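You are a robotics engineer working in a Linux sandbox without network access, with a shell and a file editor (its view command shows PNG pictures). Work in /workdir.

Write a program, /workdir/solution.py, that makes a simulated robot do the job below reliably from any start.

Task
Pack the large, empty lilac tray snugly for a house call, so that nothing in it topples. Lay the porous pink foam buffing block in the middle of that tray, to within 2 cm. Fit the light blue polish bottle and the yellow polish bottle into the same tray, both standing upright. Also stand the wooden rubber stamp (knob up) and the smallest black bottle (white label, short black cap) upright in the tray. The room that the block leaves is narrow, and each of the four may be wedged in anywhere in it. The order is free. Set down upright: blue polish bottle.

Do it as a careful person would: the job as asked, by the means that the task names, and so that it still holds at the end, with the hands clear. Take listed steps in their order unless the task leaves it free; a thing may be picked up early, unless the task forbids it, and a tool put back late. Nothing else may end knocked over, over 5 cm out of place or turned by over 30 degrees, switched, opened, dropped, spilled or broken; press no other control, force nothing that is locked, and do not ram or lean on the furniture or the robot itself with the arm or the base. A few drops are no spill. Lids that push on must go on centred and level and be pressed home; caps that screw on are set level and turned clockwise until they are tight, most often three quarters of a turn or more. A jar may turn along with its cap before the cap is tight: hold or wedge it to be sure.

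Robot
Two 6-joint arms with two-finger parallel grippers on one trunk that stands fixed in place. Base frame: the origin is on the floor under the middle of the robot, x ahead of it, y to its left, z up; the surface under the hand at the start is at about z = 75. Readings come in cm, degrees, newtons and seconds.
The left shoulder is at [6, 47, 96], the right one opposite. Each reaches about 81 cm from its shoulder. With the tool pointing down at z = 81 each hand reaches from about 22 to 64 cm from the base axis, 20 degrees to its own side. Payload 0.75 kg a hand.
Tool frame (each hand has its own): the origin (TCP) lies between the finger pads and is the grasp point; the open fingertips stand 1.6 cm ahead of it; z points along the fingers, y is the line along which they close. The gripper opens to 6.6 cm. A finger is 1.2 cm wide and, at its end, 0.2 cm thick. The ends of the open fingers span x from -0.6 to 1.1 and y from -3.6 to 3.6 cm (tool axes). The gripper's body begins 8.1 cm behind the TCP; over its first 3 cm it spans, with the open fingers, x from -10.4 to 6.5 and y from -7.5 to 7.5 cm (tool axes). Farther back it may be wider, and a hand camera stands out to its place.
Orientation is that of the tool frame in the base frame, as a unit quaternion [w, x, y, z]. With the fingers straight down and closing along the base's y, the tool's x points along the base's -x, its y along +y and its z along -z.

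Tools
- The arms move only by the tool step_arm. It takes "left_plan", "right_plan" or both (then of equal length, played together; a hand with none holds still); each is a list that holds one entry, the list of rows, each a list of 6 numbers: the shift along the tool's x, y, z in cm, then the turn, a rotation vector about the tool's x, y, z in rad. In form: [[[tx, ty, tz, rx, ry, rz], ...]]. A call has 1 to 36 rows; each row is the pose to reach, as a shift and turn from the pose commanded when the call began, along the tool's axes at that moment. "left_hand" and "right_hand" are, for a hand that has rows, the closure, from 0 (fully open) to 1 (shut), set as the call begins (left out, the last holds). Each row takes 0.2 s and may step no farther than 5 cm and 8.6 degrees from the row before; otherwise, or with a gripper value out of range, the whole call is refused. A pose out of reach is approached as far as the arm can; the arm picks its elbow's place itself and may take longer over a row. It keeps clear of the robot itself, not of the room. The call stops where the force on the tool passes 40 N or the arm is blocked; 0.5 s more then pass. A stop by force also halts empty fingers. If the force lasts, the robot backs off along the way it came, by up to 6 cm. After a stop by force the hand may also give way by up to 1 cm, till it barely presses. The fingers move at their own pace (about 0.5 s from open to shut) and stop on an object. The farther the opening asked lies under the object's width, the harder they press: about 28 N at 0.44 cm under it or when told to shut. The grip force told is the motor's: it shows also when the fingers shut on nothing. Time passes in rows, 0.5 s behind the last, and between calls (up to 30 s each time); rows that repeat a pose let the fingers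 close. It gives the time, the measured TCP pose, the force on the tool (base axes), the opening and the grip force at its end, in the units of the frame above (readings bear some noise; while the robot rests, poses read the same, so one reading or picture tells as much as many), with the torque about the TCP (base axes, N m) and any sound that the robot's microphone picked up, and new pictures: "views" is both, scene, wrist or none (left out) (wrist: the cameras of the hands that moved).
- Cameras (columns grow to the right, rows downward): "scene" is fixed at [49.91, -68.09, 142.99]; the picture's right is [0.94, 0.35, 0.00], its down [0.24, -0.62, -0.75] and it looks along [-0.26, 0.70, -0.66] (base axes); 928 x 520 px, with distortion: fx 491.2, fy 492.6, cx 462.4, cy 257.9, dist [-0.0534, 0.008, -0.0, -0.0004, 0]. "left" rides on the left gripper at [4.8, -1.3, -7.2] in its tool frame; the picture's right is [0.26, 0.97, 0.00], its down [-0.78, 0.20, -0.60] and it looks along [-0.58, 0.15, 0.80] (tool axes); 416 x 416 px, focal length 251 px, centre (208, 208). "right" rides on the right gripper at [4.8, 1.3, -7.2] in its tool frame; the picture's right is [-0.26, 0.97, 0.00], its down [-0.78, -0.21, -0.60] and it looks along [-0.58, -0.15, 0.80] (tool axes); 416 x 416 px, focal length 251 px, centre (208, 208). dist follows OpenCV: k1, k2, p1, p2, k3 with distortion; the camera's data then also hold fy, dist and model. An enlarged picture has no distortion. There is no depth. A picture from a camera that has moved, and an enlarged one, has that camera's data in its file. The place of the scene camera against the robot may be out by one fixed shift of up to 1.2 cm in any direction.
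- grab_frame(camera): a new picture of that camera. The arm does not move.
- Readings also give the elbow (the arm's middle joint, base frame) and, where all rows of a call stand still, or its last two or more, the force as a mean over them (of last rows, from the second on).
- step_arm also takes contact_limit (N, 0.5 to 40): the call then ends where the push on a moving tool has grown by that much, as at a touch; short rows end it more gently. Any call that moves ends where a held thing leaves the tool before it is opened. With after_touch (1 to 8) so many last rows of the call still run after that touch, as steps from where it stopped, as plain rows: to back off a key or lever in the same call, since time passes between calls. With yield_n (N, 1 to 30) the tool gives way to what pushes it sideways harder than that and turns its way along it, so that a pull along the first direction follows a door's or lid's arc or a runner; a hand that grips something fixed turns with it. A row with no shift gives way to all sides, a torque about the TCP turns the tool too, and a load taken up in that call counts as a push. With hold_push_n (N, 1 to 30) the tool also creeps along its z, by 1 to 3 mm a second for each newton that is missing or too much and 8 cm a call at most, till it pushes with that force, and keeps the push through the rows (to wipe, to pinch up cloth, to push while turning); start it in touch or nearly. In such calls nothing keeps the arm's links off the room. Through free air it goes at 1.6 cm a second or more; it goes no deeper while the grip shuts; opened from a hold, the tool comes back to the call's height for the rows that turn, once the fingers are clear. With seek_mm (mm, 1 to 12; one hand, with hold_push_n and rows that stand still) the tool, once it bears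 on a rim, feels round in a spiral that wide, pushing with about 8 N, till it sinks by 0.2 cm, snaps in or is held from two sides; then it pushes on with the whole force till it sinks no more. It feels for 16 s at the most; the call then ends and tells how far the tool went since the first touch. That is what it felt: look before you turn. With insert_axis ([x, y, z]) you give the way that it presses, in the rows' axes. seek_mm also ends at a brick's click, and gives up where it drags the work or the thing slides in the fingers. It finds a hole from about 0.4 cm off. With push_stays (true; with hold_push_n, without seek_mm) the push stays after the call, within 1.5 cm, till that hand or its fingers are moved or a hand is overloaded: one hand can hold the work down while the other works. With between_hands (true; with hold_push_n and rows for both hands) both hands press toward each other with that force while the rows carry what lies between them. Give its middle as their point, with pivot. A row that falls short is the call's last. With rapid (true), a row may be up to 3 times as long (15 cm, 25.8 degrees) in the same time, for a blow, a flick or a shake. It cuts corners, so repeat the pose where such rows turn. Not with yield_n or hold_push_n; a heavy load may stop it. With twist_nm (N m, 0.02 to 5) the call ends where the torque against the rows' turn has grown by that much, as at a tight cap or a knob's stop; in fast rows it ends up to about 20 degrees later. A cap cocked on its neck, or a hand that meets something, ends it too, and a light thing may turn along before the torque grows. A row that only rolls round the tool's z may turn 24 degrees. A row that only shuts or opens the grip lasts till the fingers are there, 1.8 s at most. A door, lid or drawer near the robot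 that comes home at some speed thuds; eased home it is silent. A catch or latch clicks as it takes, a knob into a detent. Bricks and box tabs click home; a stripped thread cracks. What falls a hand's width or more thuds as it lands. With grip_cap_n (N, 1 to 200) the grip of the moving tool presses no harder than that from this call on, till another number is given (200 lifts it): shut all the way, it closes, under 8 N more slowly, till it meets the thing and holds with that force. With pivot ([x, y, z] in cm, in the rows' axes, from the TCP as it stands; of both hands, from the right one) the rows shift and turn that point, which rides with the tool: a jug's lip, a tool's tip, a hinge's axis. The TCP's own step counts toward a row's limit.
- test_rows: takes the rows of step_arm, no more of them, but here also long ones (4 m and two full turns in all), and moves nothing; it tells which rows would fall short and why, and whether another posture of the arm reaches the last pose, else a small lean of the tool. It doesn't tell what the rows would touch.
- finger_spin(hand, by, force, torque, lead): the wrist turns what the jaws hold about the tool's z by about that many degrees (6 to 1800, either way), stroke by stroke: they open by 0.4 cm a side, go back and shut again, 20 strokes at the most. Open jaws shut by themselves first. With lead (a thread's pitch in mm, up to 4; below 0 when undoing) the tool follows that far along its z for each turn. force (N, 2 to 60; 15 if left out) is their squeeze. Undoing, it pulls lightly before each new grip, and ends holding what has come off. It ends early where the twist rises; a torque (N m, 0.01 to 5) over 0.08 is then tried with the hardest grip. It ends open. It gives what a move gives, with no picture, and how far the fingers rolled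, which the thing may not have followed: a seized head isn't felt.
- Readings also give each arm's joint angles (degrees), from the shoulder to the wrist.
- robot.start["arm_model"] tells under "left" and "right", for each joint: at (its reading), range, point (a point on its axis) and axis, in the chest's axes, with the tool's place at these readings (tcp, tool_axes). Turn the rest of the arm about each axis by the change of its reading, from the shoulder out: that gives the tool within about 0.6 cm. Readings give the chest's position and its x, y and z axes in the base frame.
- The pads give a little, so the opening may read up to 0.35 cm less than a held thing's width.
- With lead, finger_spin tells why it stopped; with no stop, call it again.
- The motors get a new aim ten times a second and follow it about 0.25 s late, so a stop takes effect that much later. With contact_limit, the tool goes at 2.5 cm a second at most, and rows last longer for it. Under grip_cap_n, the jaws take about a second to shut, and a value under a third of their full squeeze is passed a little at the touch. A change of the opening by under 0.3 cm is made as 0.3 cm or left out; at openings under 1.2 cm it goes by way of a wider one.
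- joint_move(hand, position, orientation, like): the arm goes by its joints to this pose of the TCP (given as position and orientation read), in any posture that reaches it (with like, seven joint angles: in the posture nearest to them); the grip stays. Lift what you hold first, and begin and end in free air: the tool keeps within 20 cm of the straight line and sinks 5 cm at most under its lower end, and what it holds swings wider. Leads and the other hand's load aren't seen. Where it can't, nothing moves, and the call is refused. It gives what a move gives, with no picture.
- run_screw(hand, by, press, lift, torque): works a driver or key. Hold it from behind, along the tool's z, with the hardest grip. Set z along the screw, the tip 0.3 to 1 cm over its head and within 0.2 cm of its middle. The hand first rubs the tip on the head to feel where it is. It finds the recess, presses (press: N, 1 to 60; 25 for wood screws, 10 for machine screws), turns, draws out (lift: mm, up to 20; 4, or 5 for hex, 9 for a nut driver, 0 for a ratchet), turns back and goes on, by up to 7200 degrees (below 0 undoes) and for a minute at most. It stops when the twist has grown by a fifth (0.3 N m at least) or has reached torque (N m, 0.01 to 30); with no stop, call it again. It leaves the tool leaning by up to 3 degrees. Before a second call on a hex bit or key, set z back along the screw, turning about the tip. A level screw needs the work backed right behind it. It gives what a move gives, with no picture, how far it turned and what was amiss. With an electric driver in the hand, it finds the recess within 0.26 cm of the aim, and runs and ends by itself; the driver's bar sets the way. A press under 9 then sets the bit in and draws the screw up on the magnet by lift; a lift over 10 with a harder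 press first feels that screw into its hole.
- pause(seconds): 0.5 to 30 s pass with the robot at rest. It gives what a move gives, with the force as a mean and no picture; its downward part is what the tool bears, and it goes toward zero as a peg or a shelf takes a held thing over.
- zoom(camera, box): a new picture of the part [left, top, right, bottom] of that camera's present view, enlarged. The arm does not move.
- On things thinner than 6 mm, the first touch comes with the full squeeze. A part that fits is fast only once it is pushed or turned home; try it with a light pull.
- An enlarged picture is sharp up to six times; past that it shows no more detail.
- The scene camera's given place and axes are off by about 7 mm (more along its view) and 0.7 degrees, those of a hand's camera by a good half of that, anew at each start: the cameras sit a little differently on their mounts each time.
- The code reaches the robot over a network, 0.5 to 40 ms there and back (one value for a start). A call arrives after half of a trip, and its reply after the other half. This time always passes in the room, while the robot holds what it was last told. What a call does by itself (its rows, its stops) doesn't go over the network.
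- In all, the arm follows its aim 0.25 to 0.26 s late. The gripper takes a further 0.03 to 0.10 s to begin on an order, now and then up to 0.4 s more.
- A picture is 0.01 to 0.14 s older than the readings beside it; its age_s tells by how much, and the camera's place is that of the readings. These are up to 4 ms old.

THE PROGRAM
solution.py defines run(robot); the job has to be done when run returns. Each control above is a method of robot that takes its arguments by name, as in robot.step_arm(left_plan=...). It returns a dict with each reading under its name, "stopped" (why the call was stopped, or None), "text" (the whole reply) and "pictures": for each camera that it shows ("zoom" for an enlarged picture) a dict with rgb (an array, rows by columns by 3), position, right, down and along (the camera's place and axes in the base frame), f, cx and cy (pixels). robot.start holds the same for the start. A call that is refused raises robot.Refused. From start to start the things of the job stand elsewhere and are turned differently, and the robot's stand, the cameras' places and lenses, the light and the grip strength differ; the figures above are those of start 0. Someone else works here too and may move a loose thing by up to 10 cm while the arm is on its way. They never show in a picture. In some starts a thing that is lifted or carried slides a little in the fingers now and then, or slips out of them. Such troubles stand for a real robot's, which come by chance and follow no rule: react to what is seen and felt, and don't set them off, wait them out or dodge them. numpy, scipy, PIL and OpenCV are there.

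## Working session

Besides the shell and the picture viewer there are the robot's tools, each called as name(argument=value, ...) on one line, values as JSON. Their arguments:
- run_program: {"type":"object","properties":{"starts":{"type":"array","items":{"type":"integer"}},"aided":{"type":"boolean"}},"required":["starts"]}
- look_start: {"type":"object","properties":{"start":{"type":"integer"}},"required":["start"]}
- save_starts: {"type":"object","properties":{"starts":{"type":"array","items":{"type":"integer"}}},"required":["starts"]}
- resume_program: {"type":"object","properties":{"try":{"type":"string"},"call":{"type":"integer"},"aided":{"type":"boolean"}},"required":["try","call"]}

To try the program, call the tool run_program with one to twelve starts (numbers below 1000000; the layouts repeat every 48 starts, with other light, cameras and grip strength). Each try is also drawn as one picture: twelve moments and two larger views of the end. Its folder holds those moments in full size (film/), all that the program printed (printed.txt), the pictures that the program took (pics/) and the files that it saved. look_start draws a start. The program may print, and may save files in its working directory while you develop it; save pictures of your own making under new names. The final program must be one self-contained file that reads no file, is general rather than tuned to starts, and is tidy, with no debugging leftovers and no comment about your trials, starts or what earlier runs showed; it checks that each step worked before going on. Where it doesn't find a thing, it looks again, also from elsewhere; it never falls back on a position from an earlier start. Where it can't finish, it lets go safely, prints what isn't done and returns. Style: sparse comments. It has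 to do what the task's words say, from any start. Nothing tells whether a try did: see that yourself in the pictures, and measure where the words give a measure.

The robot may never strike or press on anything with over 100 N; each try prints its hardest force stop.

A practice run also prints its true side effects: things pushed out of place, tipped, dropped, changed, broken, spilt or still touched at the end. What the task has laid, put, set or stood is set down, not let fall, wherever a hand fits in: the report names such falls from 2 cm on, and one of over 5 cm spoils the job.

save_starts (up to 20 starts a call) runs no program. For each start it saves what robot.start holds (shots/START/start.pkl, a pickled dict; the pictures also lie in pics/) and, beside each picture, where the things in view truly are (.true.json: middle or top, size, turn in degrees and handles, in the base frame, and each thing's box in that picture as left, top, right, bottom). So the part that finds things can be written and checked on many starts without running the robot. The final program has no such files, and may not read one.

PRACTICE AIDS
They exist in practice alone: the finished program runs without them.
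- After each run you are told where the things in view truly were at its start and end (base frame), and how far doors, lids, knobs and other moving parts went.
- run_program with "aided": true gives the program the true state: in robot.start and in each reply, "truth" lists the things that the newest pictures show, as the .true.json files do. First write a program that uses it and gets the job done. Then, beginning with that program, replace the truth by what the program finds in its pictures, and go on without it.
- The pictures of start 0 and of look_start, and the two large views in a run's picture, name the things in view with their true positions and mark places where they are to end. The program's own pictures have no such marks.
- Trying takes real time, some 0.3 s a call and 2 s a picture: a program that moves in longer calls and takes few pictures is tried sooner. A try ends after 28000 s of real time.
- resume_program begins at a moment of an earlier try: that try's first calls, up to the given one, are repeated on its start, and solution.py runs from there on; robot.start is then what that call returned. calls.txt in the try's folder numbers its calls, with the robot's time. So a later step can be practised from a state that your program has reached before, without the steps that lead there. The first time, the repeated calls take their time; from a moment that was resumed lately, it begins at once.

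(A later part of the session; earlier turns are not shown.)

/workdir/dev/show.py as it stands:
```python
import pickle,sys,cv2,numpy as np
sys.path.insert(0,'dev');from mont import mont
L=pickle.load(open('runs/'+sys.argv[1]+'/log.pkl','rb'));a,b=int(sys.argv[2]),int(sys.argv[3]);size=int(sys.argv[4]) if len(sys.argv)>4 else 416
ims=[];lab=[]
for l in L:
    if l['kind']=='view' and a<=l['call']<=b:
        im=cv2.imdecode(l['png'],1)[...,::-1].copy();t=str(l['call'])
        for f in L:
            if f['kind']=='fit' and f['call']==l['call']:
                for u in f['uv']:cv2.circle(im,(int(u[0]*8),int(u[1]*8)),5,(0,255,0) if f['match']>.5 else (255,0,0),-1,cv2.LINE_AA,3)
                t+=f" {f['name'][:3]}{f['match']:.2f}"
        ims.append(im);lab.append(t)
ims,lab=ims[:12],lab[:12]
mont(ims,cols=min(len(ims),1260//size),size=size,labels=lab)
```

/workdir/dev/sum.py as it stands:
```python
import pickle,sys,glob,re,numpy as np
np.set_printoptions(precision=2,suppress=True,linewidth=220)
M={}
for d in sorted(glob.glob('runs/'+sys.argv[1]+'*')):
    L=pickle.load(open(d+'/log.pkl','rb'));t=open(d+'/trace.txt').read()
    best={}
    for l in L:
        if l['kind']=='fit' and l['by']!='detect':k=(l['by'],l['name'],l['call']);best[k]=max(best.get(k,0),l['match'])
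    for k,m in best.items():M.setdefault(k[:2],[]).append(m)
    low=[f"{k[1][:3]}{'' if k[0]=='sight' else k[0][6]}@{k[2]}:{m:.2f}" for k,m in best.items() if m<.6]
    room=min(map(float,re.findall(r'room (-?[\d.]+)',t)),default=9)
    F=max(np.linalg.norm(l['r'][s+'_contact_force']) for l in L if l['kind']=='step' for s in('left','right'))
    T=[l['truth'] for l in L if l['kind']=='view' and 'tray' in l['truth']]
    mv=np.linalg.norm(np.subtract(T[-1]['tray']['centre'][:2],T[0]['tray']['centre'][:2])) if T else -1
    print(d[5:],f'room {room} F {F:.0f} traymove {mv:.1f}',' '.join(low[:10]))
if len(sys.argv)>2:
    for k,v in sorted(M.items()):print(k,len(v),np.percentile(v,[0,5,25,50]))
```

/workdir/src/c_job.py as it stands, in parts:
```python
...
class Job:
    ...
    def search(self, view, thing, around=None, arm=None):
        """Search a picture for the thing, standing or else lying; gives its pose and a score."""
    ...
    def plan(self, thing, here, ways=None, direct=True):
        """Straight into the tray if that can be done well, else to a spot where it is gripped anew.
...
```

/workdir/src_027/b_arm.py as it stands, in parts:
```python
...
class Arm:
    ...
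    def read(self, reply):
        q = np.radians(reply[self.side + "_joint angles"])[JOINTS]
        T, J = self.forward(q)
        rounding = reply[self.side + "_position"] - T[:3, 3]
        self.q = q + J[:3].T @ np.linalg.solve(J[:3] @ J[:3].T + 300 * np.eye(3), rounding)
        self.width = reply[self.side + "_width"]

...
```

run_program(starts=[80424,49706,44018,93793,80140,28134,76521,3485,7855,11204,98405,8698], aided=true)

```text
start 80424: the program ran to its end; ended at 314 s after 193 calls; force stops 0; side effects: none; picture: runs/029_start80424/film.png
truly, at the start (base frame, cm): buffing block middle [27.7, -19.9, 76.2], turned 0.0 degrees; swab tray top [27.8, -3.6, 75.4], turned -77.0 degrees; primer bottle middle [32.0, 27.0, 77.4], turned -90.0 degrees; rubber stamp middle [35.2, -16.7, 78.3], turned 38.0 degrees; sky polish bottle middle [40.0, 18.0, 77.4], turned -90.0 degrees; lemon polish bottle middle [40.0, -18.0, 77.4], turned -90.0 degrees; lemon brush cap middle [40.0, -18.0, 78.9], turned -90.0 degrees; practice nail middle [50.5, -21.5, 78.6], turned 0.0 degrees; sky brush cap middle [40.0, 18.0, 78.9], turned -90.0 degrees; practice nail middle [51.1, -26.7, 78.6], turned 0.0 degrees; gold nail stand middle [50.5, -21.5, 76.8], turned 0.0 degrees; primer brush cap middle [32.0, 27.0, 78.7], turned -90.0 degrees; silver nail stand middle [51.1, -26.7, 76.8], turned 0.0 degrees; swab tray middle [27.8, -3.6, 75.9], turned -77.0 degrees; practice nail middle [50.5, -31.9, 78.6], turned 0.0 degrees; pink nail stand middle [50.5, -31.9, 76.8], turned 0.0 degrees
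truly, at the end (base frame, cm): buffing block middle [29.0, -3.2, 76.6], turned 92.0 degrees; swab tray top [27.8, -3.6, 75.4], turned -77.0 degrees; primer bottle middle [31.7, -7.0, 77.8], turned -90.0 degrees; rubber stamp middle [26.2, -7.7, 78.7], turned 103.0 degrees; sky polish bottle middle [25.8, -4.6, 77.8], turned -180.0 degrees; lemon polish bottle middle [25.4, -0.9, 77.8], turned -61.0 degrees; practice nail middle [51.1, -37.1, 78.6], turned 0.0 degrees; practice nail middle [50.5, -31.9, 78.6], turned 0.0 degrees; black nail stand middle [51.1, -37.1, 76.8], turned 0.0 degrees; practice nail middle [51.1, -26.7, 78.6], turned 0.0 degrees; pink nail stand middle [50.5, -31.9, 76.8], turned 0.0 degrees; emery board middle [48.8, -54.5, 75.2], turned -88.0 degrees; practice nail middle [50.5, -21.5, 78.6], turned 0.0 degrees; silver nail stand middle [51.1, -26.7, 76.8], turned 0.0 degrees; gold nail stand middle [50.5, -21.5, 76.8], turned 0.0 degrees; primer brush cap middle [31.7, -7.0, 79.1], turned -90.0 degrees
truly, parts that move: ninety second button slides from 0 (shut) to 2 (open) mm: -0 at the start, -0 to -0 on the way, -0 at the end
All five things are in the tray.
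[193] END real 581s

start 49706: the program ran to its end; ended at 325 s after 195 calls; force stops 0; side effects: none; picture: runs/029_start49706/film.png
truly, at the start (base frame, cm): buffing block middle [33.0, -11.1, 76.2], turned 0.0 degrees; swab tray top [43.3, -0.4, 75.4], turned -6.0 degrees; primer bottle middle [32.0, 22.0, 77.4], turned -90.0 degrees; rubber stamp middle [34.4, -22.2, 78.3], turned 16.0 degrees; sky polish bottle middle [40.0, 13.0, 77.4], turned -90.0 degrees; lemon polish bottle middle [40.0, -23.0, 77.4], turned -90.0 degrees; sky brush cap middle [40.0, 13.0, 78.9], turned -90.0 degrees; primer brush cap middle [32.0, 22.0, 78.7], turned -90.0 degrees; lemon brush cap middle [40.0, -23.0, 78.9], turned -90.0 degrees; swab tray middle [43.3, -0.4, 75.9], turned -6.0 degrees; ninety second button middle [52.0, 34.0, 85.0], slid to -0.0 (shut 0.0, open 0.2); practice nail middle [50.5, -26.5, 78.6], turned 0.0 degrees; sixty second button middle [52.0, 38.0, 85.0], slid to -0.0 (shut 0.0, open 0.2); practice nail middle [51.1, -31.7, 78.6], turned 0.0 degrees; gold nail stand middle [50.5, -26.5, 76.8], turned 0.0 degrees; thirty second button middle [52.0, 42.0, 85.0], slid to -0.0 (shut 0.0, open 0.2)
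truly, at the end (base frame, cm): buffing block middle [43.6, 0.9, 76.6], turned 6.0 degrees; swab tray top [43.4, -0.3, 75.4], turned -6.0 degrees; primer bottle middle [40.2, 2.8, 77.8], turned -129.0 degrees; rubber stamp middle [39.7, -2.5, 78.7], turned -8.0 degrees; sky polish bottle middle [42.7, -2.7, 77.8], turned -128.0 degrees; lemon polish bottle middle [46.5, -2.2, 77.8], turned -51.0 degrees; thirty second button middle [52.0, 42.0, 85.0], slid to -0.0 (shut 0.0, open 0.2); sixty second button middle [52.0, 38.0, 85.0], slid to -0.0 (shut 0.0, open 0.2); ninety second button middle [52.0, 34.0, 85.0], slid to -0.0 (shut 0.0, open 0.2); practice nail middle [50.5, -36.9, 78.6], turned 0.0 degrees; practice nail middle [51.1, -42.1, 78.6], turned 0.0 degrees; practice nail middle [51.1, -31.7, 78.6], turned 0.0 degrees; pink nail stand middle [50.5, -36.9, 76.8], turned 0.0 degrees; black nail stand middle [51.1, -42.1, 76.8], turned 0.0 degrees; practice nail middle [50.5, -26.5, 78.6], turned 0.0 degrees; silver nail stand middle [51.1, -31.7, 76.8], turned 0.0 degrees
truly, parts that move: ninety second button slides from 0 (shut) to 2 (open) mm: -0 at the start, -0 to -0 on the way, -0 at the end; sixty second button slides from 0 (shut) to 2 (open) mm: -0 at the start, -0 to -0 on the way, -0 at the end; thirty second button slides from 0 (shut) to 2 (open) mm: -0 at the start, -0 to -0 on the way, -0 at the end; filter drawer slides from 0 (shut) to 125 (open) mm: 0 at the start, 0 to 0 on the way, 0 at the end; rhinestone box lid turns from 0 (shut) to 115 (open) degrees: -0 at the start, -0 to -0 on the way, -0 at the end
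All five things are in the tray.
[195] END real 574s

start 44018: the program ran to its end; ended at 342 s after 231 calls; force stops 0; side effects: none; picture: runs/029_start44018/film.png
truly, at the start (base frame, cm): buffing block middle [26.8, -4.1, 76.2], turned 0.0 degrees; swab tray top [38.5, 9.9, 75.4], turned 171.0 degrees; primer bottle middle [32.0, 32.0, 77.4], turned -90.0 degrees; rubber stamp middle [29.8, -20.7, 78.3], turned 19.0 degrees; sky polish bottle middle [40.0, 23.0, 77.4], turned -90.0 degrees; lemon polish bottle middle [40.0, -13.0, 77.4], turned -90.0 degrees; lemon brush cap middle [40.0, -13.0, 78.9], turned -90.0 degrees; sky brush cap middle [40.0, 23.0, 78.9], turned -90.0 degrees; primer brush cap middle [32.0, 32.0, 78.7], turned -90.0 degrees; practice nail middle [50.5, -16.5, 78.6], turned 0.0 degrees; swab tray middle [38.5, 9.9, 75.9], turned 171.0 degrees; gold nail stand middle [50.5, -16.5, 76.8], turned 0.0 degrees; practice nail middle [51.1, -21.7, 78.6], turned 0.0 degrees; silver nail stand middle [51.1, -21.7, 76.8], turned 0.0 degrees; practice nail middle [50.5, -26.9, 78.6], turned 0.0 degrees; pink nail stand middle [50.5, -26.9, 76.8], turned 0.0 degrees
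truly, at the end (base frame, cm): buffing block middle [38.6, 8.5, 76.6], turned -20.0 degrees; swab tray top [38.7, 9.7, 75.4], turned 171.0 degrees; primer bottle middle [34.7, 7.3, 77.8], turned -99.0 degrees; rubber stamp middle [35.6, 12.9, 78.7], turned -9.0 degrees; sky polish bottle middle [38.8, 11.7, 77.8], turned -113.0 degrees; lemon polish bottle middle [42.2, 10.8, 77.8], turned -7.0 degrees; practice nail middle [51.1, -32.1, 78.6], turned 0.0 degrees; practice nail middle [50.5, -26.9, 78.6], turned 0.0 degrees; emery board middle [48.8, -49.5, 75.2], turned -88.0 degrees; black nail stand middle [51.1, -32.1, 76.8], turned 0.0 degrees; sky brush cap middle [38.8, 11.7, 79.3], turned -113.0 degrees; pink nail stand middle [50.5, -26.9, 76.8], turned 0.0 degrees; gel curing lamp middle [57.5, 48.0, 80.0], turned -90.0 degrees; practice nail middle [51.1, -21.7, 78.6], turned 0.0 degrees; lemon brush cap middle [42.2, 10.8, 79.3], turned -7.0 degrees; primer brush cap middle [34.7, 7.3, 79.1], turned -99.0 degrees
truly, parts that move: ninety second button slides from 0 (shut) to 2 (open) mm: -0 at the start, -0 to -0 on the way, -0 at the end
All five things are in the tray.
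[231] END real 586s

start 93793: the program ran to its end; ended at 391 s after 266 calls; force stops 0; side effects: none; picture: runs/029_start93793/film.png
truly, at the start (base frame, cm): buffing block middle [29.5, -1.4, 76.2], turned 0.0 degrees; swab tray top [43.3, 11.1, 75.4], turned 173.0 degrees; primer bottle middle [37.0, 32.0, 77.4], turned -90.0 degrees; rubber stamp middle [41.8, -31.9, 78.3], turned -74.0 degrees; sky polish bottle middle [45.0, 23.0, 77.4], turned -90.0 degrees; lemon polish bottle middle [45.0, -13.0, 77.4], turned -90.0 degrees; lemon brush cap middle [45.0, -13.0, 78.9], turned -90.0 degrees; sky brush cap middle [45.0, 23.0, 78.9], turned -90.0 degrees; primer brush cap middle [37.0, 32.0, 78.7], turned -90.0 degrees; swab tray middle [43.3, 11.1, 75.9], turned 173.0 degrees; practice nail middle [55.5, -16.5, 78.6], turned 0.0 degrees; gold nail stand middle [55.5, -16.5, 76.8], turned 0.0 degrees; practice nail middle [56.1, -21.7, 78.6], turned 0.0 degrees; silver nail stand middle [56.1, -21.7, 76.8], turned 0.0 degrees; practice nail middle [55.5, -26.9, 78.6], turned 0.0 degrees; pink nail stand middle [55.5, -26.9, 76.8], turned 0.0 degrees
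truly, at the end (base frame, cm): buffing block middle [43.4, 10.0, 76.6], turned -19.0 degrees; swab tray top [43.4, 11.0, 75.4], turned 173.0 degrees; primer bottle middle [39.4, 8.6, 77.8], turned -115.0 degrees; rubber stamp middle [40.1, 14.2, 78.7], turned 83.0 degrees; sky polish bottle middle [43.4, 13.3, 77.8], turned -117.0 degrees; lemon polish bottle middle [46.9, 12.5, 77.8], turned -27.0 degrees; sky brush cap middle [43.4, 13.3, 79.3], turned -117.0 degrees; practice nail middle [56.1, -32.1, 78.6], turned 0.0 degrees; practice nail middle [55.5, -26.9, 78.6], turned 0.0 degrees; emery board middle [53.8, -49.5, 75.2], turned -88.0 degrees; lemon brush cap middle [46.9, 12.5, 79.3], turned -27.0 degrees; primer brush cap middle [39.4, 8.6, 79.1], turned -115.0 degrees; black nail stand middle [56.1, -32.1, 76.8], turned 0.0 degrees; pink nail stand middle [55.5, -26.9, 76.8], turned 0.0 degrees; practice nail middle [56.1, -21.7, 78.6], turned 0.0 degrees; swab tray middle [43.4, 11.0, 75.9], turned 173.0 degrees
truly, parts that move: ninety second button slides from 0 (shut) to 2 (open) mm: -0 at the start, -0 to -0 on the way, -0 at the end; rhinestone box lid turns from 0 (shut) to 115 (open) degrees: -0 at the start, -0 to -0 on the way, -0 at the end; sixty second button slides from 0 (shut) to 2 (open) mm: -0 at the start, -0 to -0 on the way, -0 at the end; thirty second button slides from 0 (shut) to 2 (open) mm: -0 at the start, -0 to -0 on the way, -0 at the end
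All five things are in the tray.
[266] END real 647s

start 80140: the program ran to its end; ended at 375 s after 229 calls; force stops 0; side effects: none; picture: runs/029_start80140/film.png
truly, at the start (base frame, cm): buffing block middle [34.2, -7.5, 76.2], turned 0.0 degrees; swab tray top [30.2, 3.3, 75.4], turned 74.0 degrees; primer bottle middle [32.0, 27.0, 77.4], turned -90.0 degrees; rubber stamp middle [43.7, -32.7, 78.3], turned 178.0 degrees; sky polish bottle middle [40.0, 18.0, 77.4], turned -90.0 degrees; lemon polish bottle middle [40.0, -18.0, 77.4], turned -90.0 degrees; lemon brush cap middle [40.0, -18.0, 78.9], turned -90.0 degrees; sky brush cap middle [40.0, 18.0, 78.9], turned -90.0 degrees; primer brush cap middle [32.0, 27.0, 78.7], turned -90.0 degrees; swab tray middle [30.2, 3.3, 75.9], turned 74.0 degrees; practice nail middle [50.5, -21.5, 78.6], turned 0.0 degrees; practice nail middle [51.1, -26.7, 78.6], turned 0.0 degrees; gold nail stand middle [50.5, -21.5, 76.8], turned 0.0 degrees; practice nail middle [50.5, -31.9, 78.6], turned 0.0 degrees; silver nail stand middle [51.1, -26.7, 76.8], turned 0.0 degrees; ninety second button middle [52.0, 39.0, 85.0], slid to -0.0 (shut 0.0, open 0.2)
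truly, at the end (base frame, cm): buffing block middle [31.1, 2.8, 76.6], turned 86.0 degrees; swab tray top [30.3, 3.3, 75.4], turned 74.0 degrees; primer bottle middle [34.1, 5.9, 77.8], turned -148.0 degrees; rubber stamp middle [28.7, 7.4, 78.7], turned -108.0 degrees; sky polish bottle middle [28.2, 4.0, 77.8], turned -107.0 degrees; lemon polish bottle middle [27.7, 0.5, 77.8], turned -75.0 degrees; practice nail middle [51.1, -37.1, 78.6], turned 0.0 degrees; practice nail middle [50.5, -31.9, 78.6], turned 0.0 degrees; black nail stand middle [51.1, -37.1, 76.8], turned 0.0 degrees; practice nail middle [51.1, -26.7, 78.6], turned 0.0 degrees; pink nail stand middle [50.5, -31.9, 76.8], turned 0.0 degrees; emery board middle [48.8, -54.5, 75.2], turned -88.0 degrees; practice nail middle [50.5, -21.5, 78.6], turned 0.0 degrees; silver nail stand middle [51.1, -26.7, 76.8], turned 0.0 degrees; gold nail stand middle [50.5, -21.5, 76.8], turned 0.0 degrees; primer brush cap middle [34.1, 5.9, 79.1], turned -148.0 degrees
truly, parts that move: ninety second button slides from 0 (shut) to 2 (open) mm: -0 at the start, -0 to -0 on the way, -0 at the end; rhinestone box lid turns from 0 (shut) to 115 (open) degrees: -0 at the start, -0 to -0 on the way, -0 at the end
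All five things are in the tray.
[229] END real 666s

start 28134: the program ran to its end; ended at 287 s after 189 calls; force stops 0; side effects: none; picture: runs/029_start28134/film.png
truly, at the start (base frame, cm): buffing block middle [39.0, -22.8, 76.2], turned 0.0 degrees; swab tray top [35.5, 0.7, 75.4], turned -141.0 degrees; primer bottle middle [37.0, 27.0, 77.4], turned -90.0 degrees; rubber stamp middle [34.8, -38.9, 78.3], turned 124.0 degrees; sky polish bottle middle [45.0, 18.0, 77.4], turned -90.0 degrees; lemon polish bottle middle [45.0, -18.0, 77.4], turned -90.0 degrees; lemon brush cap middle [45.0, -18.0, 78.9], turned -90.0 degrees; sky brush cap middle [45.0, 18.0, 78.9], turned -90.0 degrees; swab tray middle [35.5, 0.7, 75.9], turned -141.0 degrees; primer brush cap middle [37.0, 27.0, 78.7], turned -90.0 degrees; practice nail middle [55.5, -21.5, 78.6], turned 0.0 degrees; practice nail middle [56.1, -26.7, 78.6], turned 0.0 degrees; practice nail middle [55.5, -31.9, 78.6], turned 0.0 degrees; gold nail stand middle [55.5, -21.5, 76.8], turned 0.0 degrees; silver nail stand middle [56.1, -26.7, 76.8], turned 0.0 degrees; pink nail stand middle [55.5, -31.9, 76.8], turned 0.0 degrees
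truly, at the end (base frame, cm): buffing block middle [36.2, -0.1, 76.6], turned 27.0 degrees; swab tray top [35.6, 0.7, 75.4], turned -141.0 degrees; primer bottle middle [34.4, -4.1, 77.8], turned -69.0 degrees; rubber stamp middle [31.1, 0.5, 78.7], turned 128.0 degrees; sky polish bottle middle [34.1, 2.2, 77.8], turned -112.0 degrees; lemon polish bottle middle [37.0, 4.1, 77.8], turned -117.0 degrees; ninety second button middle [57.0, 39.0, 85.0], slid to -0.0 (shut 0.0, open 0.2); sixty second button middle [57.0, 43.0, 85.0], slid to -0.0 (shut 0.0, open 0.2); thirty second button middle [57.0, 47.0, 85.0], slid to -0.0 (shut 0.0, open 0.2); practice nail middle [56.1, -37.1, 78.6], turned 0.0 degrees; practice nail middle [55.5, -31.9, 78.6], turned 0.0 degrees; black nail stand middle [56.1, -37.1, 76.8], turned 0.0 degrees; practice nail middle [56.1, -26.7, 78.6], turned 0.0 degrees; pink nail stand middle [55.5, -31.9, 76.8], turned 0.0 degrees; emery board middle [53.8, -54.5, 75.2], turned -88.0 degrees; practice nail middle [55.5, -21.5, 78.6], turned 0.0 degrees
truly, parts that move: ninety second button slides from 0 (shut) to 2 (open) mm: -0 at the start, -0 to -0 on the way, -0 at the end; sixty second button slides from 0 (shut) to 2 (open) mm: -0 at the start, -0 to -0 on the way, -0 at the end; thirty second button slides from 0 (shut) to 2 (open) mm: -0 at the start, -0 to -0 on the way, -0 at the end
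All five things are in the tray.
[189] END real 530s

start 76521: the program ran to its end; ended at 369 s after 214 calls; force stops 0; side effects: none; picture: runs/029_start76521/film.png
truly, at the start (base frame, cm): buffing block middle [32.1, -22.9, 76.2], turned 0.0 degrees; swab tray top [31.2, 7.3, 75.4], turned -82.0 degrees; primer bottle middle [32.0, 27.0, 77.4], turned -90.0 degrees; rubber stamp middle [41.4, -36.1, 78.3], turned 132.0 degrees; sky polish bottle middle [40.0, 18.0, 77.4], turned -90.0 degrees; lemon polish bottle middle [40.0, -18.0, 77.4], turned -90.0 degrees; lemon brush cap middle [40.0, -18.0, 78.9], turned -90.0 degrees; sky brush cap middle [40.0, 18.0, 78.9], turned -90.0 degrees; primer brush cap middle [32.0, 27.0, 78.7], turned -90.0 degrees; practice nail middle [50.5, -21.5, 78.6], turned 0.0 degrees; swab tray middle [31.2, 7.3, 75.9], turned -82.0 degrees; gold nail stand middle [50.5, -21.5, 76.8], turned 0.0 degrees; practice nail middle [51.1, -26.7, 78.6], turned 0.0 degrees; silver nail stand middle [51.1, -26.7, 76.8], turned 0.0 degrees; ninety second button middle [52.0, 39.0, 85.0], slid to -0.0 (shut 0.0, open 0.2); practice nail middle [51.1, -37.1, 78.6], turned 0.0 degrees
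truly, at the end (base frame, cm): buffing block middle [32.4, 7.1, 76.6], turned 110.0 degrees; swab tray top [31.3, 7.1, 75.4], turned -82.0 degrees; primer bottle middle [33.8, 11.1, 77.8], turned -116.0 degrees; rubber stamp middle [28.2, 10.3, 78.7], turned -172.0 degrees; sky polish bottle middle [29.1, 7.0, 77.8], turned -102.0 degrees; lemon polish bottle middle [30.2, 3.9, 77.8], turned -69.0 degrees; ninety second button middle [52.0, 39.0, 85.0], slid to -0.0 (shut 0.0, open 0.2); sixty second button middle [52.0, 43.0, 85.0], slid to -0.0 (shut 0.0, open 0.2); thirty second button middle [52.0, 47.0, 85.0], slid to -0.0 (shut 0.0, open 0.2); practice nail middle [51.1, -37.1, 78.6], turned 0.0 degrees; practice nail middle [50.5, -31.9, 78.6], turned 0.0 degrees; black nail stand middle [51.1, -37.1, 76.8], turned 0.0 degrees; practice nail middle [51.1, -26.7, 78.6], turned 0.0 degrees; pink nail stand middle [50.5, -31.9, 76.8], turned 0.0 degrees; primer brush cap middle [33.8, 11.1, 79.1], turned -116.0 degrees; gel curing lamp middle [57.5, 43.0, 80.0], turned -90.0 degrees
truly, parts that move: ninety second button slides from 0 (shut) to 2 (open) mm: -0 at the start, -0 to -0 on the way, -0 at the end; sixty second button slides from 0 (shut) to 2 (open) mm: -0 at the start, -0 to -0 on the way, -0 at the end; thirty second button slides from 0 (shut) to 2 (open) mm: -0 at the start, -0 to -0 on the way, -0 at the end; rhinestone box lid turns from 0 (shut) to 115 (open) degrees: -0 at the start, -0 to -0 on the way, -0 at the end
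All five things are in the tray.
[214] END real 621s

start 3485: the program ran to its end; ended at 315 s after 208 calls; force stops 0; side effects: none; picture: runs/029_start3485/film.png
truly, at the start (base frame, cm): buffing block middle [32.8, -20.3, 76.2], turned 0.0 degrees; swab tray top [27.2, -6.2, 75.4], turned 16.0 degrees; primer bottle middle [32.0, 27.0, 77.4], turned -90.0 degrees; rubber stamp middle [42.4, -30.2, 78.3], turned -71.0 degrees; sky polish bottle middle [40.0, 18.0, 77.4], turned -90.0 degrees; lemon polish bottle middle [40.0, -18.0, 77.4], turned -90.0 degrees; lemon brush cap middle [40.0, -18.0, 78.9], turned -90.0 degrees; sky brush cap middle [40.0, 18.0, 78.9], turned -90.0 degrees; primer brush cap middle [32.0, 27.0, 78.7], turned -90.0 degrees; practice nail middle [50.5, -21.5, 78.6], turned 0.0 degrees; practice nail middle [51.1, -26.7, 78.6], turned 0.0 degrees; swab tray middle [27.2, -6.2, 75.9], turned 16.0 degrees; practice nail middle [50.5, -31.9, 78.6], turned 0.0 degrees; gold nail stand middle [50.5, -21.5, 76.8], turned 0.0 degrees; silver nail stand middle [51.1, -26.7, 76.8], turned 0.0 degrees; pink nail stand middle [50.5, -31.9, 76.8], turned 0.0 degrees
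truly, at the end (base frame, cm): buffing block middle [27.1, -5.1, 76.6], turned 27.0 degrees; swab tray top [27.3, -6.1, 75.4], turned 16.0 degrees; primer bottle middle [23.0, -4.6, 77.8], turned -135.0 degrees; rubber stamp middle [24.5, -9.5, 78.7], turned -75.0 degrees; sky polish bottle middle [27.7, -8.5, 77.8], turned -87.0 degrees; lemon polish bottle middle [30.9, -6.9, 77.8], turned -80.0 degrees; ninety second button middle [52.0, 39.0, 85.0], slid to -0.0 (shut 0.0, open 0.2); sixty second button middle [52.0, 43.0, 85.0], slid to -0.0 (shut 0.0, open 0.2); thirty second button middle [52.0, 47.0, 85.0], slid to -0.0 (shut 0.0, open 0.2); practice nail middle [51.1, -37.1, 78.6], turned 0.0 degrees; practice nail middle [50.5, -31.9, 78.6], turned 0.0 degrees; black nail stand middle [51.1, -37.1, 76.8], turned 0.0 degrees; practice nail middle [51.1, -26.7, 78.6], turned 0.0 degrees; pink nail stand middle [50.5, -31.9, 76.8], turned 0.0 degrees; gel curing lamp middle [57.5, 43.0, 80.0], turned -90.0 degrees; emery board middle [48.8, -54.5, 75.2], turned -88.0 degrees
truly, parts that move: ninety second button slides from 0 (shut) to 2 (open) mm: -0 at the start, -0 to -0 on the way, -0 at the end; sixty second button slides from 0 (shut) to 2 (open) mm: -0 at the start, -0 to -0 on the way, -0 at the end; thirty second button slides from 0 (shut) to 2 (open) mm: -0 at the start, -0 to -0 on the way, -0 at the end; rhinestone box lid turns from 0 (shut) to 115 (open) degrees: -0 at the start, -0 to -0 on the way, -0 at the end
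All five things are in the tray.
[208] END real 580s

start 7855: the program ran to its end; ended at 338 s after 189 calls; force stops 0; side effects: none; picture: runs/029_start7855/film.png
truly, at the start (base frame, cm): buffing block middle [42.6, -17.6, 76.2], turned 0.0 degrees; swab tray top [39.8, 1.4, 75.4], turned -4.0 degrees; primer bottle middle [37.0, 22.0, 77.4], turned -90.0 degrees; rubber stamp middle [33.5, -34.4, 78.3], turned 120.0 degrees; sky polish bottle middle [45.0, 13.0, 77.4], turned -90.0 degrees; lemon polish bottle middle [45.0, -23.0, 77.4], turned -90.0 degrees; primer brush cap middle [37.0, 22.0, 78.7], turned -90.0 degrees; lemon brush cap middle [45.0, -23.0, 78.9], turned -90.0 degrees; sky brush cap middle [45.0, 13.0, 78.9], turned -90.0 degrees; swab tray middle [39.8, 1.4, 75.9], turned -4.0 degrees; practice nail middle [55.5, -26.5, 78.6], turned 0.0 degrees; practice nail middle [56.1, -31.7, 78.6], turned 0.0 degrees; gold nail stand middle [55.5, -26.5, 76.8], turned 0.0 degrees; practice nail middle [55.5, -36.9, 78.6], turned 0.0 degrees; silver nail stand middle [56.1, -31.7, 76.8], turned 0.0 degrees
truly, at the end (base frame, cm): buffing block middle [40.1, 0.5, 76.6], turned -16.0 degrees; swab tray top [39.9, 1.4, 75.4], turned -4.0 degrees; primer bottle middle [36.1, -1.3, 77.8], turned -122.0 degrees; rubber stamp middle [36.6, 4.2, 78.7], turned 177.0 degrees; sky polish bottle middle [40.0, 3.7, 77.8], turned -94.0 degrees; lemon polish bottle middle [43.4, 3.0, 77.8], turned 8.0 degrees; practice nail middle [55.5, -36.9, 78.6], turned 0.0 degrees; practice nail middle [56.1, -42.1, 78.6], turned 0.0 degrees; practice nail middle [56.1, -31.7, 78.6], turned 0.0 degrees; pink nail stand middle [55.5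, -36.9, 76.8], turned 0.0 degrees; practice nail middle [55.5, -26.5, 78.6], turned 0.0 degrees; black nail stand middle [56.1, -42.1, 76.8], turned 0.0 degrees; silver nail stand middle [56.1, -31.7, 76.8], turned 0.0 degrees; gold nail stand middle [55.5, -26.5, 76.8], turned 0.0 degrees; emery board middle [53.8, -59.5, 75.2], turned -88.0 degrees; sky brush cap middle [40.0, 3.7, 79.3], turned -94.0 degrees
truly, parts that move: ninety second button slides from 0 (shut) to 2 (open) mm: -0 at the start, -0 to -0 on the way, -0 at the end; thirty second button slides from 0 (shut) to 2 (open) mm: -0 at the start, -0 to -0 on the way, -0 at the end
All five things are in the tray.
[189] END real 613s

start 11204: the program ran to its end; ended at 321 s after 213 calls; force stops 0; side effects: none; picture: runs/029_start11204/film.png
truly, at the start (base frame, cm): buffing block middle [31.8, -7.6, 76.2], turned 0.0 degrees; swab tray top [26.1, 5.6, 75.4], turned -134.0 degrees; primer bottle middle [32.0, 27.0, 77.4], turned -90.0 degrees; rubber stamp middle [38.9, -30.4, 78.3], turned -40.0 degrees; sky polish bottle middle [40.0, 18.0, 77.4], turned -90.0 degrees; lemon polish bottle middle [40.0, -18.0, 77.4], turned -90.0 degrees; lemon brush cap middle [40.0, -18.0, 78.9], turned -90.0 degrees; sky brush cap middle [40.0, 18.0, 78.9], turned -90.0 degrees; practice nail middle [50.5, -21.5, 78.6], turned 0.0 degrees; primer brush cap middle [32.0, 27.0, 78.7], turned -90.0 degrees; practice nail middle [51.1, -26.7, 78.6], turned 0.0 degrees; gold nail stand middle [50.5, -21.5, 76.8], turned 0.0 degrees; silver nail stand middle [51.1, -26.7, 76.8], turned 0.0 degrees; practice nail middle [50.5, -31.9, 78.6], turned 0.0 degrees; swab tray middle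 [26.1, 5.6, 75.9], turned -134.0 degrees; pink nail stand middle [50.5, -31.9, 76.8], turned 0.0 degrees
truly, at the end (base frame, cm): buffing block middle [26.8, 4.8, 76.6], turned 57.0 degrees; swab tray top [26.1, 5.6, 75.4], turned -134.0 degrees; primer bottle middle [30.9, 6.2, 77.8], turned -163.0 degrees; rubber stamp middle [26.8, 9.9, 78.7], turned -44.0 degrees; sky polish bottle middle [24.8, 7.3, 77.8], turned -115.0 degrees; lemon polish bottle middle [22.7, 4.6, 77.8], turned -41.0 degrees; ninety second button middle [52.0, 39.0, 85.0], slid to -0.0 (shut 0.0, open 0.2); sixty second button middle [52.0, 43.0, 85.0], slid to -0.0 (shut 0.0, open 0.2); practice nail middle [51.1, -37.1, 78.6], turned 0.0 degrees; practice nail middle [50.5, -31.9, 78.6], turned 0.0 degrees; black nail stand middle [51.1, -37.1, 76.8], turned 0.0 degrees; practice nail middle [51.1, -26.7, 78.6], turned 0.0 degrees; pink nail stand middle [50.5, -31.9, 76.8], turned 0.0 degrees; gel curing lamp middle [57.5, 43.0, 80.0], turned -90.0 degrees; practice nail middle [50.5, -21.5, 78.6], turned 0.0 degrees; emery board middle [48.8, -54.5, 75.2], turned -88.0 degrees
truly, parts that move: ninety second button slides from 0 (shut) to 2 (open) mm: -0 at the start, -0 to -0 on the way, -0 at the end; sixty second button slides from 0 (shut) to 2 (open) mm: -0 at the start, -0 to -0 on the way, -0 at the end; rhinestone box lid turns from 0 (shut) to 115 (open) degrees: -0 at the start, -0 to -0 on the way, -0 at the end
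All five things are in the tray.
[213] END real 582s

start 98405: the program ran to its end; ended at 438 s after 267 calls; force stops 0; side effects: none; picture: runs/029_start98405/film.png
truly, at the start (base frame, cm): buffing block middle [34.5, -7.5, 76.2], turned 0.0 degrees; swab tray top [30.8, 3.9, 75.4], turned 159.0 degrees; primer bottle middle [27.0, 27.0, 77.4], turned -90.0 degrees; rubber stamp middle [38.1, -25.4, 78.3], turned -41.0 degrees; sky polish bottle middle [35.0, 18.0, 77.4], turned -90.0 degrees; lemon polish bottle middle [35.0, -18.0, 77.4], turned -90.0 degrees; lemon brush cap middle [35.0, -18.0, 78.9], turned -90.0 degrees; practice nail middle [45.5, -21.5, 78.6], turned 0.0 degrees; swab tray middle [30.8, 3.9, 75.9], turned 159.0 degrees; gold nail stand middle [45.5, -21.5, 76.8], turned 0.0 degrees; practice nail middle [46.1, -26.7, 78.6], turned 0.0 degrees; sky brush cap middle [35.0, 18.0, 78.9], turned -90.0 degrees; silver nail stand middle [46.1, -26.7, 76.8], turned 0.0 degrees; primer brush cap middle [27.0, 27.0, 78.7], turned -90.0 degrees; practice nail middle [45.5, -31.9, 78.6], turned 0.0 degrees; quilted arm rest middle [55.8, 3.4, 77.2]
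truly, at the end (base frame, cm): buffing block middle [30.6, 2.9, 76.6], turned 148.0 degrees; swab tray top [30.8, 3.9, 75.4], turned 159.0 degrees; primer bottle middle [26.5, 2.5, 77.8], turned -112.0 degrees; rubber stamp middle [28.6, 7.6, 78.7], turned -25.0 degrees; sky polish bottle middle [31.6, 6.0, 77.8], turned -100.0 degrees; lemon polish bottle middle [34.3, 4.2, 77.8], turned -69.0 degrees; practice nail middle [46.1, -37.1, 78.6], turned 0.0 degrees; practice nail middle [45.5, -31.9, 78.6], turned 0.0 degrees; black nail stand middle [46.1, -37.1, 76.8], turned 0.0 degrees; practice nail middle [46.1, -26.7, 78.6], turned 0.0 degrees; gel curing lamp middle [52.5, 43.0, 80.0], turned -90.0 degrees; pink nail stand middle [45.5, -31.9, 76.8], turned 0.0 degrees; emery board middle [43.8, -54.5, 75.2], turned -88.0 degrees; practice nail middle [45.5, -21.5, 78.6], turned 0.0 degrees; silver nail stand middle [46.1, -26.7, 76.8], turned 0.0 degrees; gold nail stand middle [45.5, -21.5, 76.8], turned 0.0 degrees
truly, parts that move: ninety second button slides from 0 (shut) to 2 (open) mm: -0 at the start, -0 to -0 on the way, -0 at the end; sixty second button slides from 0 (shut) to 2 (open) mm: -0 at the start, -0 to -0 on the way, -0 at the end; thirty second button slides from 0 (shut) to 2 (open) mm: -0 at the start, -0 to -0 on the way, -0 at the end
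Trying again: the left arm was stopped: stopped in row 7 (left hand): the held thing left the tool; the commanded pose is now the measured one
All five things are in the tray.
[267] END real 736s

start 8698: the program ran to its end; ended at 481 s after 298 calls; force stops 0; side effects: none; picture: runs/029_start8698/film.png
truly, at the start (base frame, cm): buffing block middle [35.3, -7.3, 76.2], turned 0.0 degrees; swab tray top [36.7, 9.6, 75.4], turned 175.0 degrees; primer bottle middle [27.0, 32.0, 77.4], turned -90.0 degrees; rubber stamp middle [22.1, -29.6, 78.3], turned -97.0 degrees; sky polish bottle middle [35.0, 23.0, 77.4], turned -90.0 degrees; lemon polish bottle middle [35.0, -13.0, 77.4], turned -90.0 degrees; lemon brush cap middle [35.0, -13.0, 78.9], turned -90.0 degrees; sky brush cap middle [35.0, 23.0, 78.9], turned -90.0 degrees; practice nail middle [45.5, -16.5, 78.6], turned 0.0 degrees; primer brush cap middle [27.0, 32.0, 78.7], turned -90.0 degrees; practice nail middle [46.1, -21.7, 78.6], turned 0.0 degrees; gold nail stand middle [45.5, -16.5, 76.8], turned 0.0 degrees; practice nail middle [45.5, -26.9, 78.6], turned 0.0 degrees; silver nail stand middle [46.1, -21.7, 76.8], turned 0.0 degrees; ninety second button middle [47.0, 44.0, 85.0], slid to -0.0 (shut 0.0, open 0.2); swab tray middle [36.7, 9.6, 75.9], turned 175.0 degrees
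truly, at the end (base frame, cm): buffing block middle [37.0, 8.5, 76.6], turned 164.0 degrees; swab tray top [36.8, 9.4, 75.4], turned 175.0 degrees; primer bottle middle [33.1, 6.8, 77.8], turned -98.0 degrees; rubber stamp middle [33.5, 12.4, 78.7], turned -94.0 degrees; sky polish bottle middle [37.0, 11.8, 77.8], turned -121.0 degrees; lemon polish bottle middle [40.4, 10.7, 77.8], turned -25.0 degrees; ninety second button middle [47.0, 44.0, 85.0], slid to -0.0 (shut 0.0, open 0.2); sixty second button middle [47.0, 48.0, 85.0], slid to -0.0 (shut 0.0, open 0.2); practice nail middle [46.1, -32.1, 78.6], turned 0.0 degrees; practice nail middle [45.5, -26.9, 78.6], turned 0.0 degrees; emery board middle [43.8, -49.5, 75.2], turned -88.0 degrees; black nail stand middle [46.1, -32.1, 76.8], turned 0.0 degrees; gel curing lamp middle [52.5, 48.0, 80.0], turned -90.0 degrees; pink nail stand middle [45.5, -26.9, 76.8], turned 0.0 degrees; practice nail middle [46.1, -21.7, 78.6], turned 0.0 degrees; sky brush cap middle [37.0, 11.8, 79.3], turned -121.0 degrees
truly, parts that move: ninety second button slides from 0 (shut) to 2 (open) mm: -0 at the start, -0 to -0 on the way, -0 at the end; sixty second button slides from 0 (shut) to 2 (open) mm: -0 at the start, -0 to -0 on the way, -0 at the end
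All five things are in the tray.
[298] END real 780s
```

```bash
cd /workdir; export OMP_NUM_THREADS=1; python dev/sum.py 029; python dev/leanstat.py 029 | head -5; python - <<'E'
import glob,re
n=0
for d in sorted(glob.glob('runs/02[0-9]*')):
    s=int(d.split('start')[1])
    if s>=100000: continue
    try:t=open(d+'/trace.txt').read().split('\n')
    except: continue
    n+=1;plan=None;picks=0;last=''
    for i,l in enumerate(t):
        m=re.search(r'PLAN (\w+) \w* ?(left|right) at (\[.*?\])',l)
        if m: plan=m; picks+= 'roll None' in l
        if ' move ' in l: last=l
        if 'TROUBLE' in l and 'left the tool' in l:
            k=plan[1][:3];st=re.search(r"'%s': (\(.*?\))"%k,l)
            print(d[5:],k,'lifted-before',picks,'from',plan[3],'carry' if 'roll None' in plan.string else 'lift',st and st[1], 'END', [x[15:60] for x in t if 'DONE' in x][-1:] and '')
print(n)
E
```

```text
029_start11204 room 0.31 F 23 traymove 0.0 stap@212:0.56
029_start28134 room 0.27 F 27 traymove 0.1 
029_start3485 room 0.32 F 23 traymove 0.1 
029_start44018 room 0.25 F 28 traymove 0.3 
029_start49706 room 0.22 F 33 traymove 0.1 bufp@67:0.57 stal@132:0.59 stal@134:0.59
029_start76521 room 0.32 F 25 traymove 0.2 
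029_start7855 room 0.31 F 30 traymove 0.1 stal@133:0.59 stal@141:0.60
029_start80140 room 0.19 F 26 traymove 0.1 stal@141:0.57 blup@168:0.52
029_start80424 room 0.25 F 23 traymove 0.0 whol@166:0.51 whol@180:0.59 whol@182:0.54 whol@184:0.54 whol@189:0.56 whol@192:0.57 stap@192:0.57
029_start8698 room 0.34 F 26 traymove 0.2 
029_start93793 room 0.34 F 26 traymove 0.1 
029_start98405 room 0.33 F 25 traymove 0.0 tra@13:0.50 blup@213:0.59
buffing block 12 pick rot mean [ 1.  -0.2] sd [1.2 1.2] tray rot mean [-0.3  0.2] sd [1.2 0.9] sum sd [1.3 1.1] true tilt [3 4 5]
blue bottle 12 pick rot mean [ 0.5 -0.5] sd [0.6 1.1] tray rot mean [-0.7  0. ] sd [0.6 0.7] sum sd [0.6 0.8] true tilt [6 4 2]
yellow bottle 12 pick rot mean [0.4 0.1] sd [0.8 0.7] tray rot mean [-0.  -0.2] sd [0.8 0.6] sum sd [0.9 0.9] true tilt [6 5 1]
stamp 12 pick rot mean [-0.4  0.7] sd [1.  1.5] tray rot mean [0.5 0.1] sd [1. 1.] sum sd [1.  1.1] true tilt [2 6 3 1]
black bottle 12 pick rot mean [-0.1 -0.1] sd [1.1 0.8] tray rot mean [ 0. -0.] sd [1.1 0.8] sum sd [0.4 0.9] true tilt [3 5 3 0 1]
023_start11916 blu lifted-before 1 from [35.23 17.61 75.  ] lift ([34.9, 17.7, 77.4], 0) END 
023_start11916 bla lifted-before 5 from [27.15 26.74 75.  ] lift ([23.4, 28.6, 75.9], 91) END 
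023_start26217 yel lifted-before 2 from [ 41.05 -19.44  75.  ] lift ([40.1, -18.0, 77.4], 0) END 
023_start26217 yel lifted-before 2 from [ 40.45 -18.44  75.  ] lift ([40.1, -18.1, 77.4], 0) END 
024_start11916 bla lifted-before 4 from [27.15 26.75 75.  ] lift ([23.1, 27.8, 75.9], 91) END 
027_start29569 yel lifted-before 3 from [32.53  2.6  75.  ] lift ([32.1, 2.3, 77.4], 0) END 
028_start19599 blu lifted-before 1 from [40.96 18.79 75.  ] lift ([44.5, 19.4, 76.4], 92) END 
028_start19599 yel lifted-before 3 from [ 40.63 -17.56  75.  ] lift ([41.4, -22.7, 76.4], 92) END 
028_start19599 yel lifted-before 3 from [ 41.05 -20.45  77.08] lift ([42.6, -24.1, 76.4], 92) END 
028_start42632 blu lifted-before 1 from [40.49 12.54 75.  ] lift ([40.1, 13.2, 77.4], 0) END 
029_start98405 blu lifted-before 2 from [35.25 17.86 75.  ] lift ([35.0, 17.8, 77.4], 0) END 
62
```

```bash
cd /workdir; export OMP_NUM_THREADS=1; grep -E "^\[ *(16[4-9]|18[0-9]|19[0-9]) " runs/029_start80424/trace.txt | cut -c1-170 | grep -v slipped; python dev/show.py 029_start80424 165 192 310
```

```text
[164   271s]    fit sight_load black bottle m=0.87 n=137 d [-0. -0. -0.] rot [ 0.  -0.1 -0. ]
[164   271s]    room 0.27
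[165   273s]   move l [32.8  -6.55 79.9 ] miss [ 0.03 -0.2   0.11] w 1.54
[166   273s]    fit sight_load black bottle m=0.88 n=136 d [-0.   -0.    0.01] rot [ 0.  0. -0.]
[166   273s]    fit fit_filled whole m=0.51 n=142 d [-1.14 -0.87  0.02] rot [-1.   4.7 -3.6]
[166   273s]    fit sight tray m=0.94 d [-1.18 -0.89  0.02] rot [-1.   4.7 -3.7] doubt 0.029 0.009
[166   273s]    fit sight_packed buffing block m=0.76 n=65 d [-0.11 -0.12  0.  ] rot [-0. -0.  0.]
[166   273s]    fit sight_packed stamp m=0.78 n=47 d [-0.33  0.1  -0.  ] rot [-0. -0.  0.]
[166   273s]    room 0.31
[167   275s]   move l [32.33 -7.49 79.9 ] miss [-0.02 -0.21  0.06] w 1.54
[168   275s]    fit sight_load black bottle m=0.88 n=137 d [ 0.   -0.   -0.01] rot [ 0. -0. -0.]
[168   275s]    fit fit_filled whole m=0.82 n=140 d [-0.11  0.22  0.05] rot [-0.1 -0.4  0.6]
[168   275s]    fit sight tray m=0.94 d [-0.08  0.23  0.05] rot [-0.1 -0.4  0.7] doubt 0.013 0.008
[168   275s]    fit sight_packed buffing block m=0.91 n=59 d [-0.08 -0.07  0.  ] rot [-0.   0.   0.6]
[168   275s]    fit sight_packed stamp m=0.70 n=51 d [-0.05  0.01 -0.  ] rot [-0.  -0.   0.1]
[168   275s]    room 0.32
[169   276s]   move l [32.2  -7.18 79.9 ] miss [ 0.08  0.17 -0.36] w 1.54
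[180   288s]    fit sight_load black bottle m=0.85 n=136 d [-0.02 -0.    0.01] rot [ 0.  -0.2  0. ]
[180   288s]    fit fit_filled whole m=0.59 n=249 d [0.02 0.01 0.02] rot [ 0. -0. -0.]
[180   288s]    fit sight tray m=0.99 d [0.01 0.01 0.02] rot [ 0.  -0.   0.1] doubt 0.004 0.003
[181   290s]   move l [31.68 -7.62 75.9 ] miss [0.09 0.   0.02] w 1.54
[182   290s]    fit sight_load black bottle m=0.85 n=138 d [ 0.03  0.02 -0.03] rot [-0.2  0.1  0. ]
[182   290s]    fit fit_filled whole m=0.54 n=302 d [-0.02  0.03  0.01] rot [ 0.1 -0.1  0.3]
[182   290s]    fit sight tray m=0.98 d [-0.03  0.04  0.  ] rot [ 0.1 -0.1  0.4] doubt 0.004 0.003
[183   292s]   move l [31.66 -7.57 75.2 ] miss [ 0.06 -0.14  0.37] w 1.54
[184   292s]    fit sight_load black bottle m=0.86 n=138 d [-0.  0. -0.] rot [-0.1 -0.2  0. ]
[184   292s]    fit fit_filled whole m=0.54 n=309 d [ 0.01  0.   -0.  ] rot [ 0.1 -0.1 -0. ]
[184   292s]    fit sight tray m=0.98 d [ 0.01  0.02 -0.01] rot [ 0.1 -0.1  0. ] doubt 0.004 0.003
[186   296s]   move l [31.8  -7.58 87.66] miss [-0.11 -0.01 -0.02] w 2.54
[187   298s]   move l [30.22 -1.76 87.66] miss [0.02 0.03 0.19] w 2.54
[189   299s]    fit fit_filled whole m=0.56 n=338 d [ 0.67 -0.09  0.04] rot [-0.1 -0.1 -0.1]
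[189   299s]    fit sight tray m=1.00 d [ 0.67 -0.08  0.04] rot [-0.1 -0.1  0. ] doubt 0.009 0.003
[189   299s]    fit sight_packed buffing block m=0.85 n=96 d [0.16 0.09 0.  ] rot [-0.  -0.  -4.5]
[189   299s]    fit sight_packed blue bottle m=0.67 n=75 d [-0.16  0.22  0.  ] rot [-0.  -0.1  0. ]
[189   299s]    fit sight_packed yellow bottle m=0.78 n=27 d [-0.25  0.45 -0.  ] rot [-0. -0.  0.]
[189   299s]    fit sight_packed stamp m=0.85 n=61 d [-0.03 -0.03 -0.  ] rot [-0.  0. -0.]
[189   299s]    fit sight_packed black bottle m=0.78 n=70 d [ 0.04 -0.15  0.  ] rot [ 0. -0.  0.]
[189   299s] DONE skew [array([ 0.5, -1.7,  0. ]), array([ 0.5, -1.6,  0. ])] shift [-0.38 -0.12] real 567s
[189   299s]    packed buffing block [ 0.2  -1.11 -0.21] slot [ 0.1  -1.02 -0.21] true [-0.12  1.26 -0.19  0.   75.4 ]
[189   299s]    packed blue bottle [-0.24  2.3   2.62] slot [-0.29  2.2  -0.  ] true [ 0.52 -2.17  1.34  0.   75.4 ]
[189   299s]    packed yellow bottle [ 3.52  1.85 -0.78] slot [ 3.1   1.74 -0.  ] true [-3.17 -1.73  0.28  0.   75.4 ]
[189   299s]    packed stamp [-3.51  2.73 -0.01] slot [-3.6   2.56  0.  ] true [ 3.63 -2.48  0.    0.   75.4 ]
[189   299s]    packed black bottle [-4.14 -2.92 -3.14] slot [-3.83 -2.93 -0.  ] true [ 4.19  3.04 -0.23  0.   75.4 ]
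[190   305s]   move l [ 28.01  39.97 104.02] miss [-0.14  0.03  0.35] w 6.56
[191   308s]   move r [27.35 -6.71 90.5 ] miss [-0.35 -0.1  -0.84] w 6.56
[192   308s]    fit fit_filled whole m=0.57 n=424 d [-0.15  0.75 -0.02] rot [ 0.2  1.9 -6.4]
[192   308s]    fit sight tray m=0.94 d [-0.17  0.74  0.01] rot [ 0.2  1.9 -6.5] doubt 0.060 0.004
[192   308s]    fit sight_packed buffing block m=0.75 n=109 d [ 0.01  0.07 -0.  ] rot [-0.   0.   0.4]
[192   308s]    fit sight_packed blue bottle m=0.71 n=70 d [ 0.02 -0.21  0.  ] rot [-0. -0. -0.]
[192   308s]    fit sight_packed yellow bottle m=0.70 n=57 d [ 0.03 -0.37 -0.  ] rot [ 0. -0. -0.]
[192   308s]    fit sight_packed stamp m=0.57 n=81 d [ 0.02 -0.02 -0.  ] rot [-0.  -0.   4.8]
[192   308s]    fit sight_packed black bottle m=0.74 n=43 d [-0.11  0.02 -0.  ] rot [-0. -0. -0.]
[193   314s]   move r [ 27.99 -39.93 104.02] miss [ 0.2  -0.26  0.39] w 6.56
[193   314s] END real 581s
```

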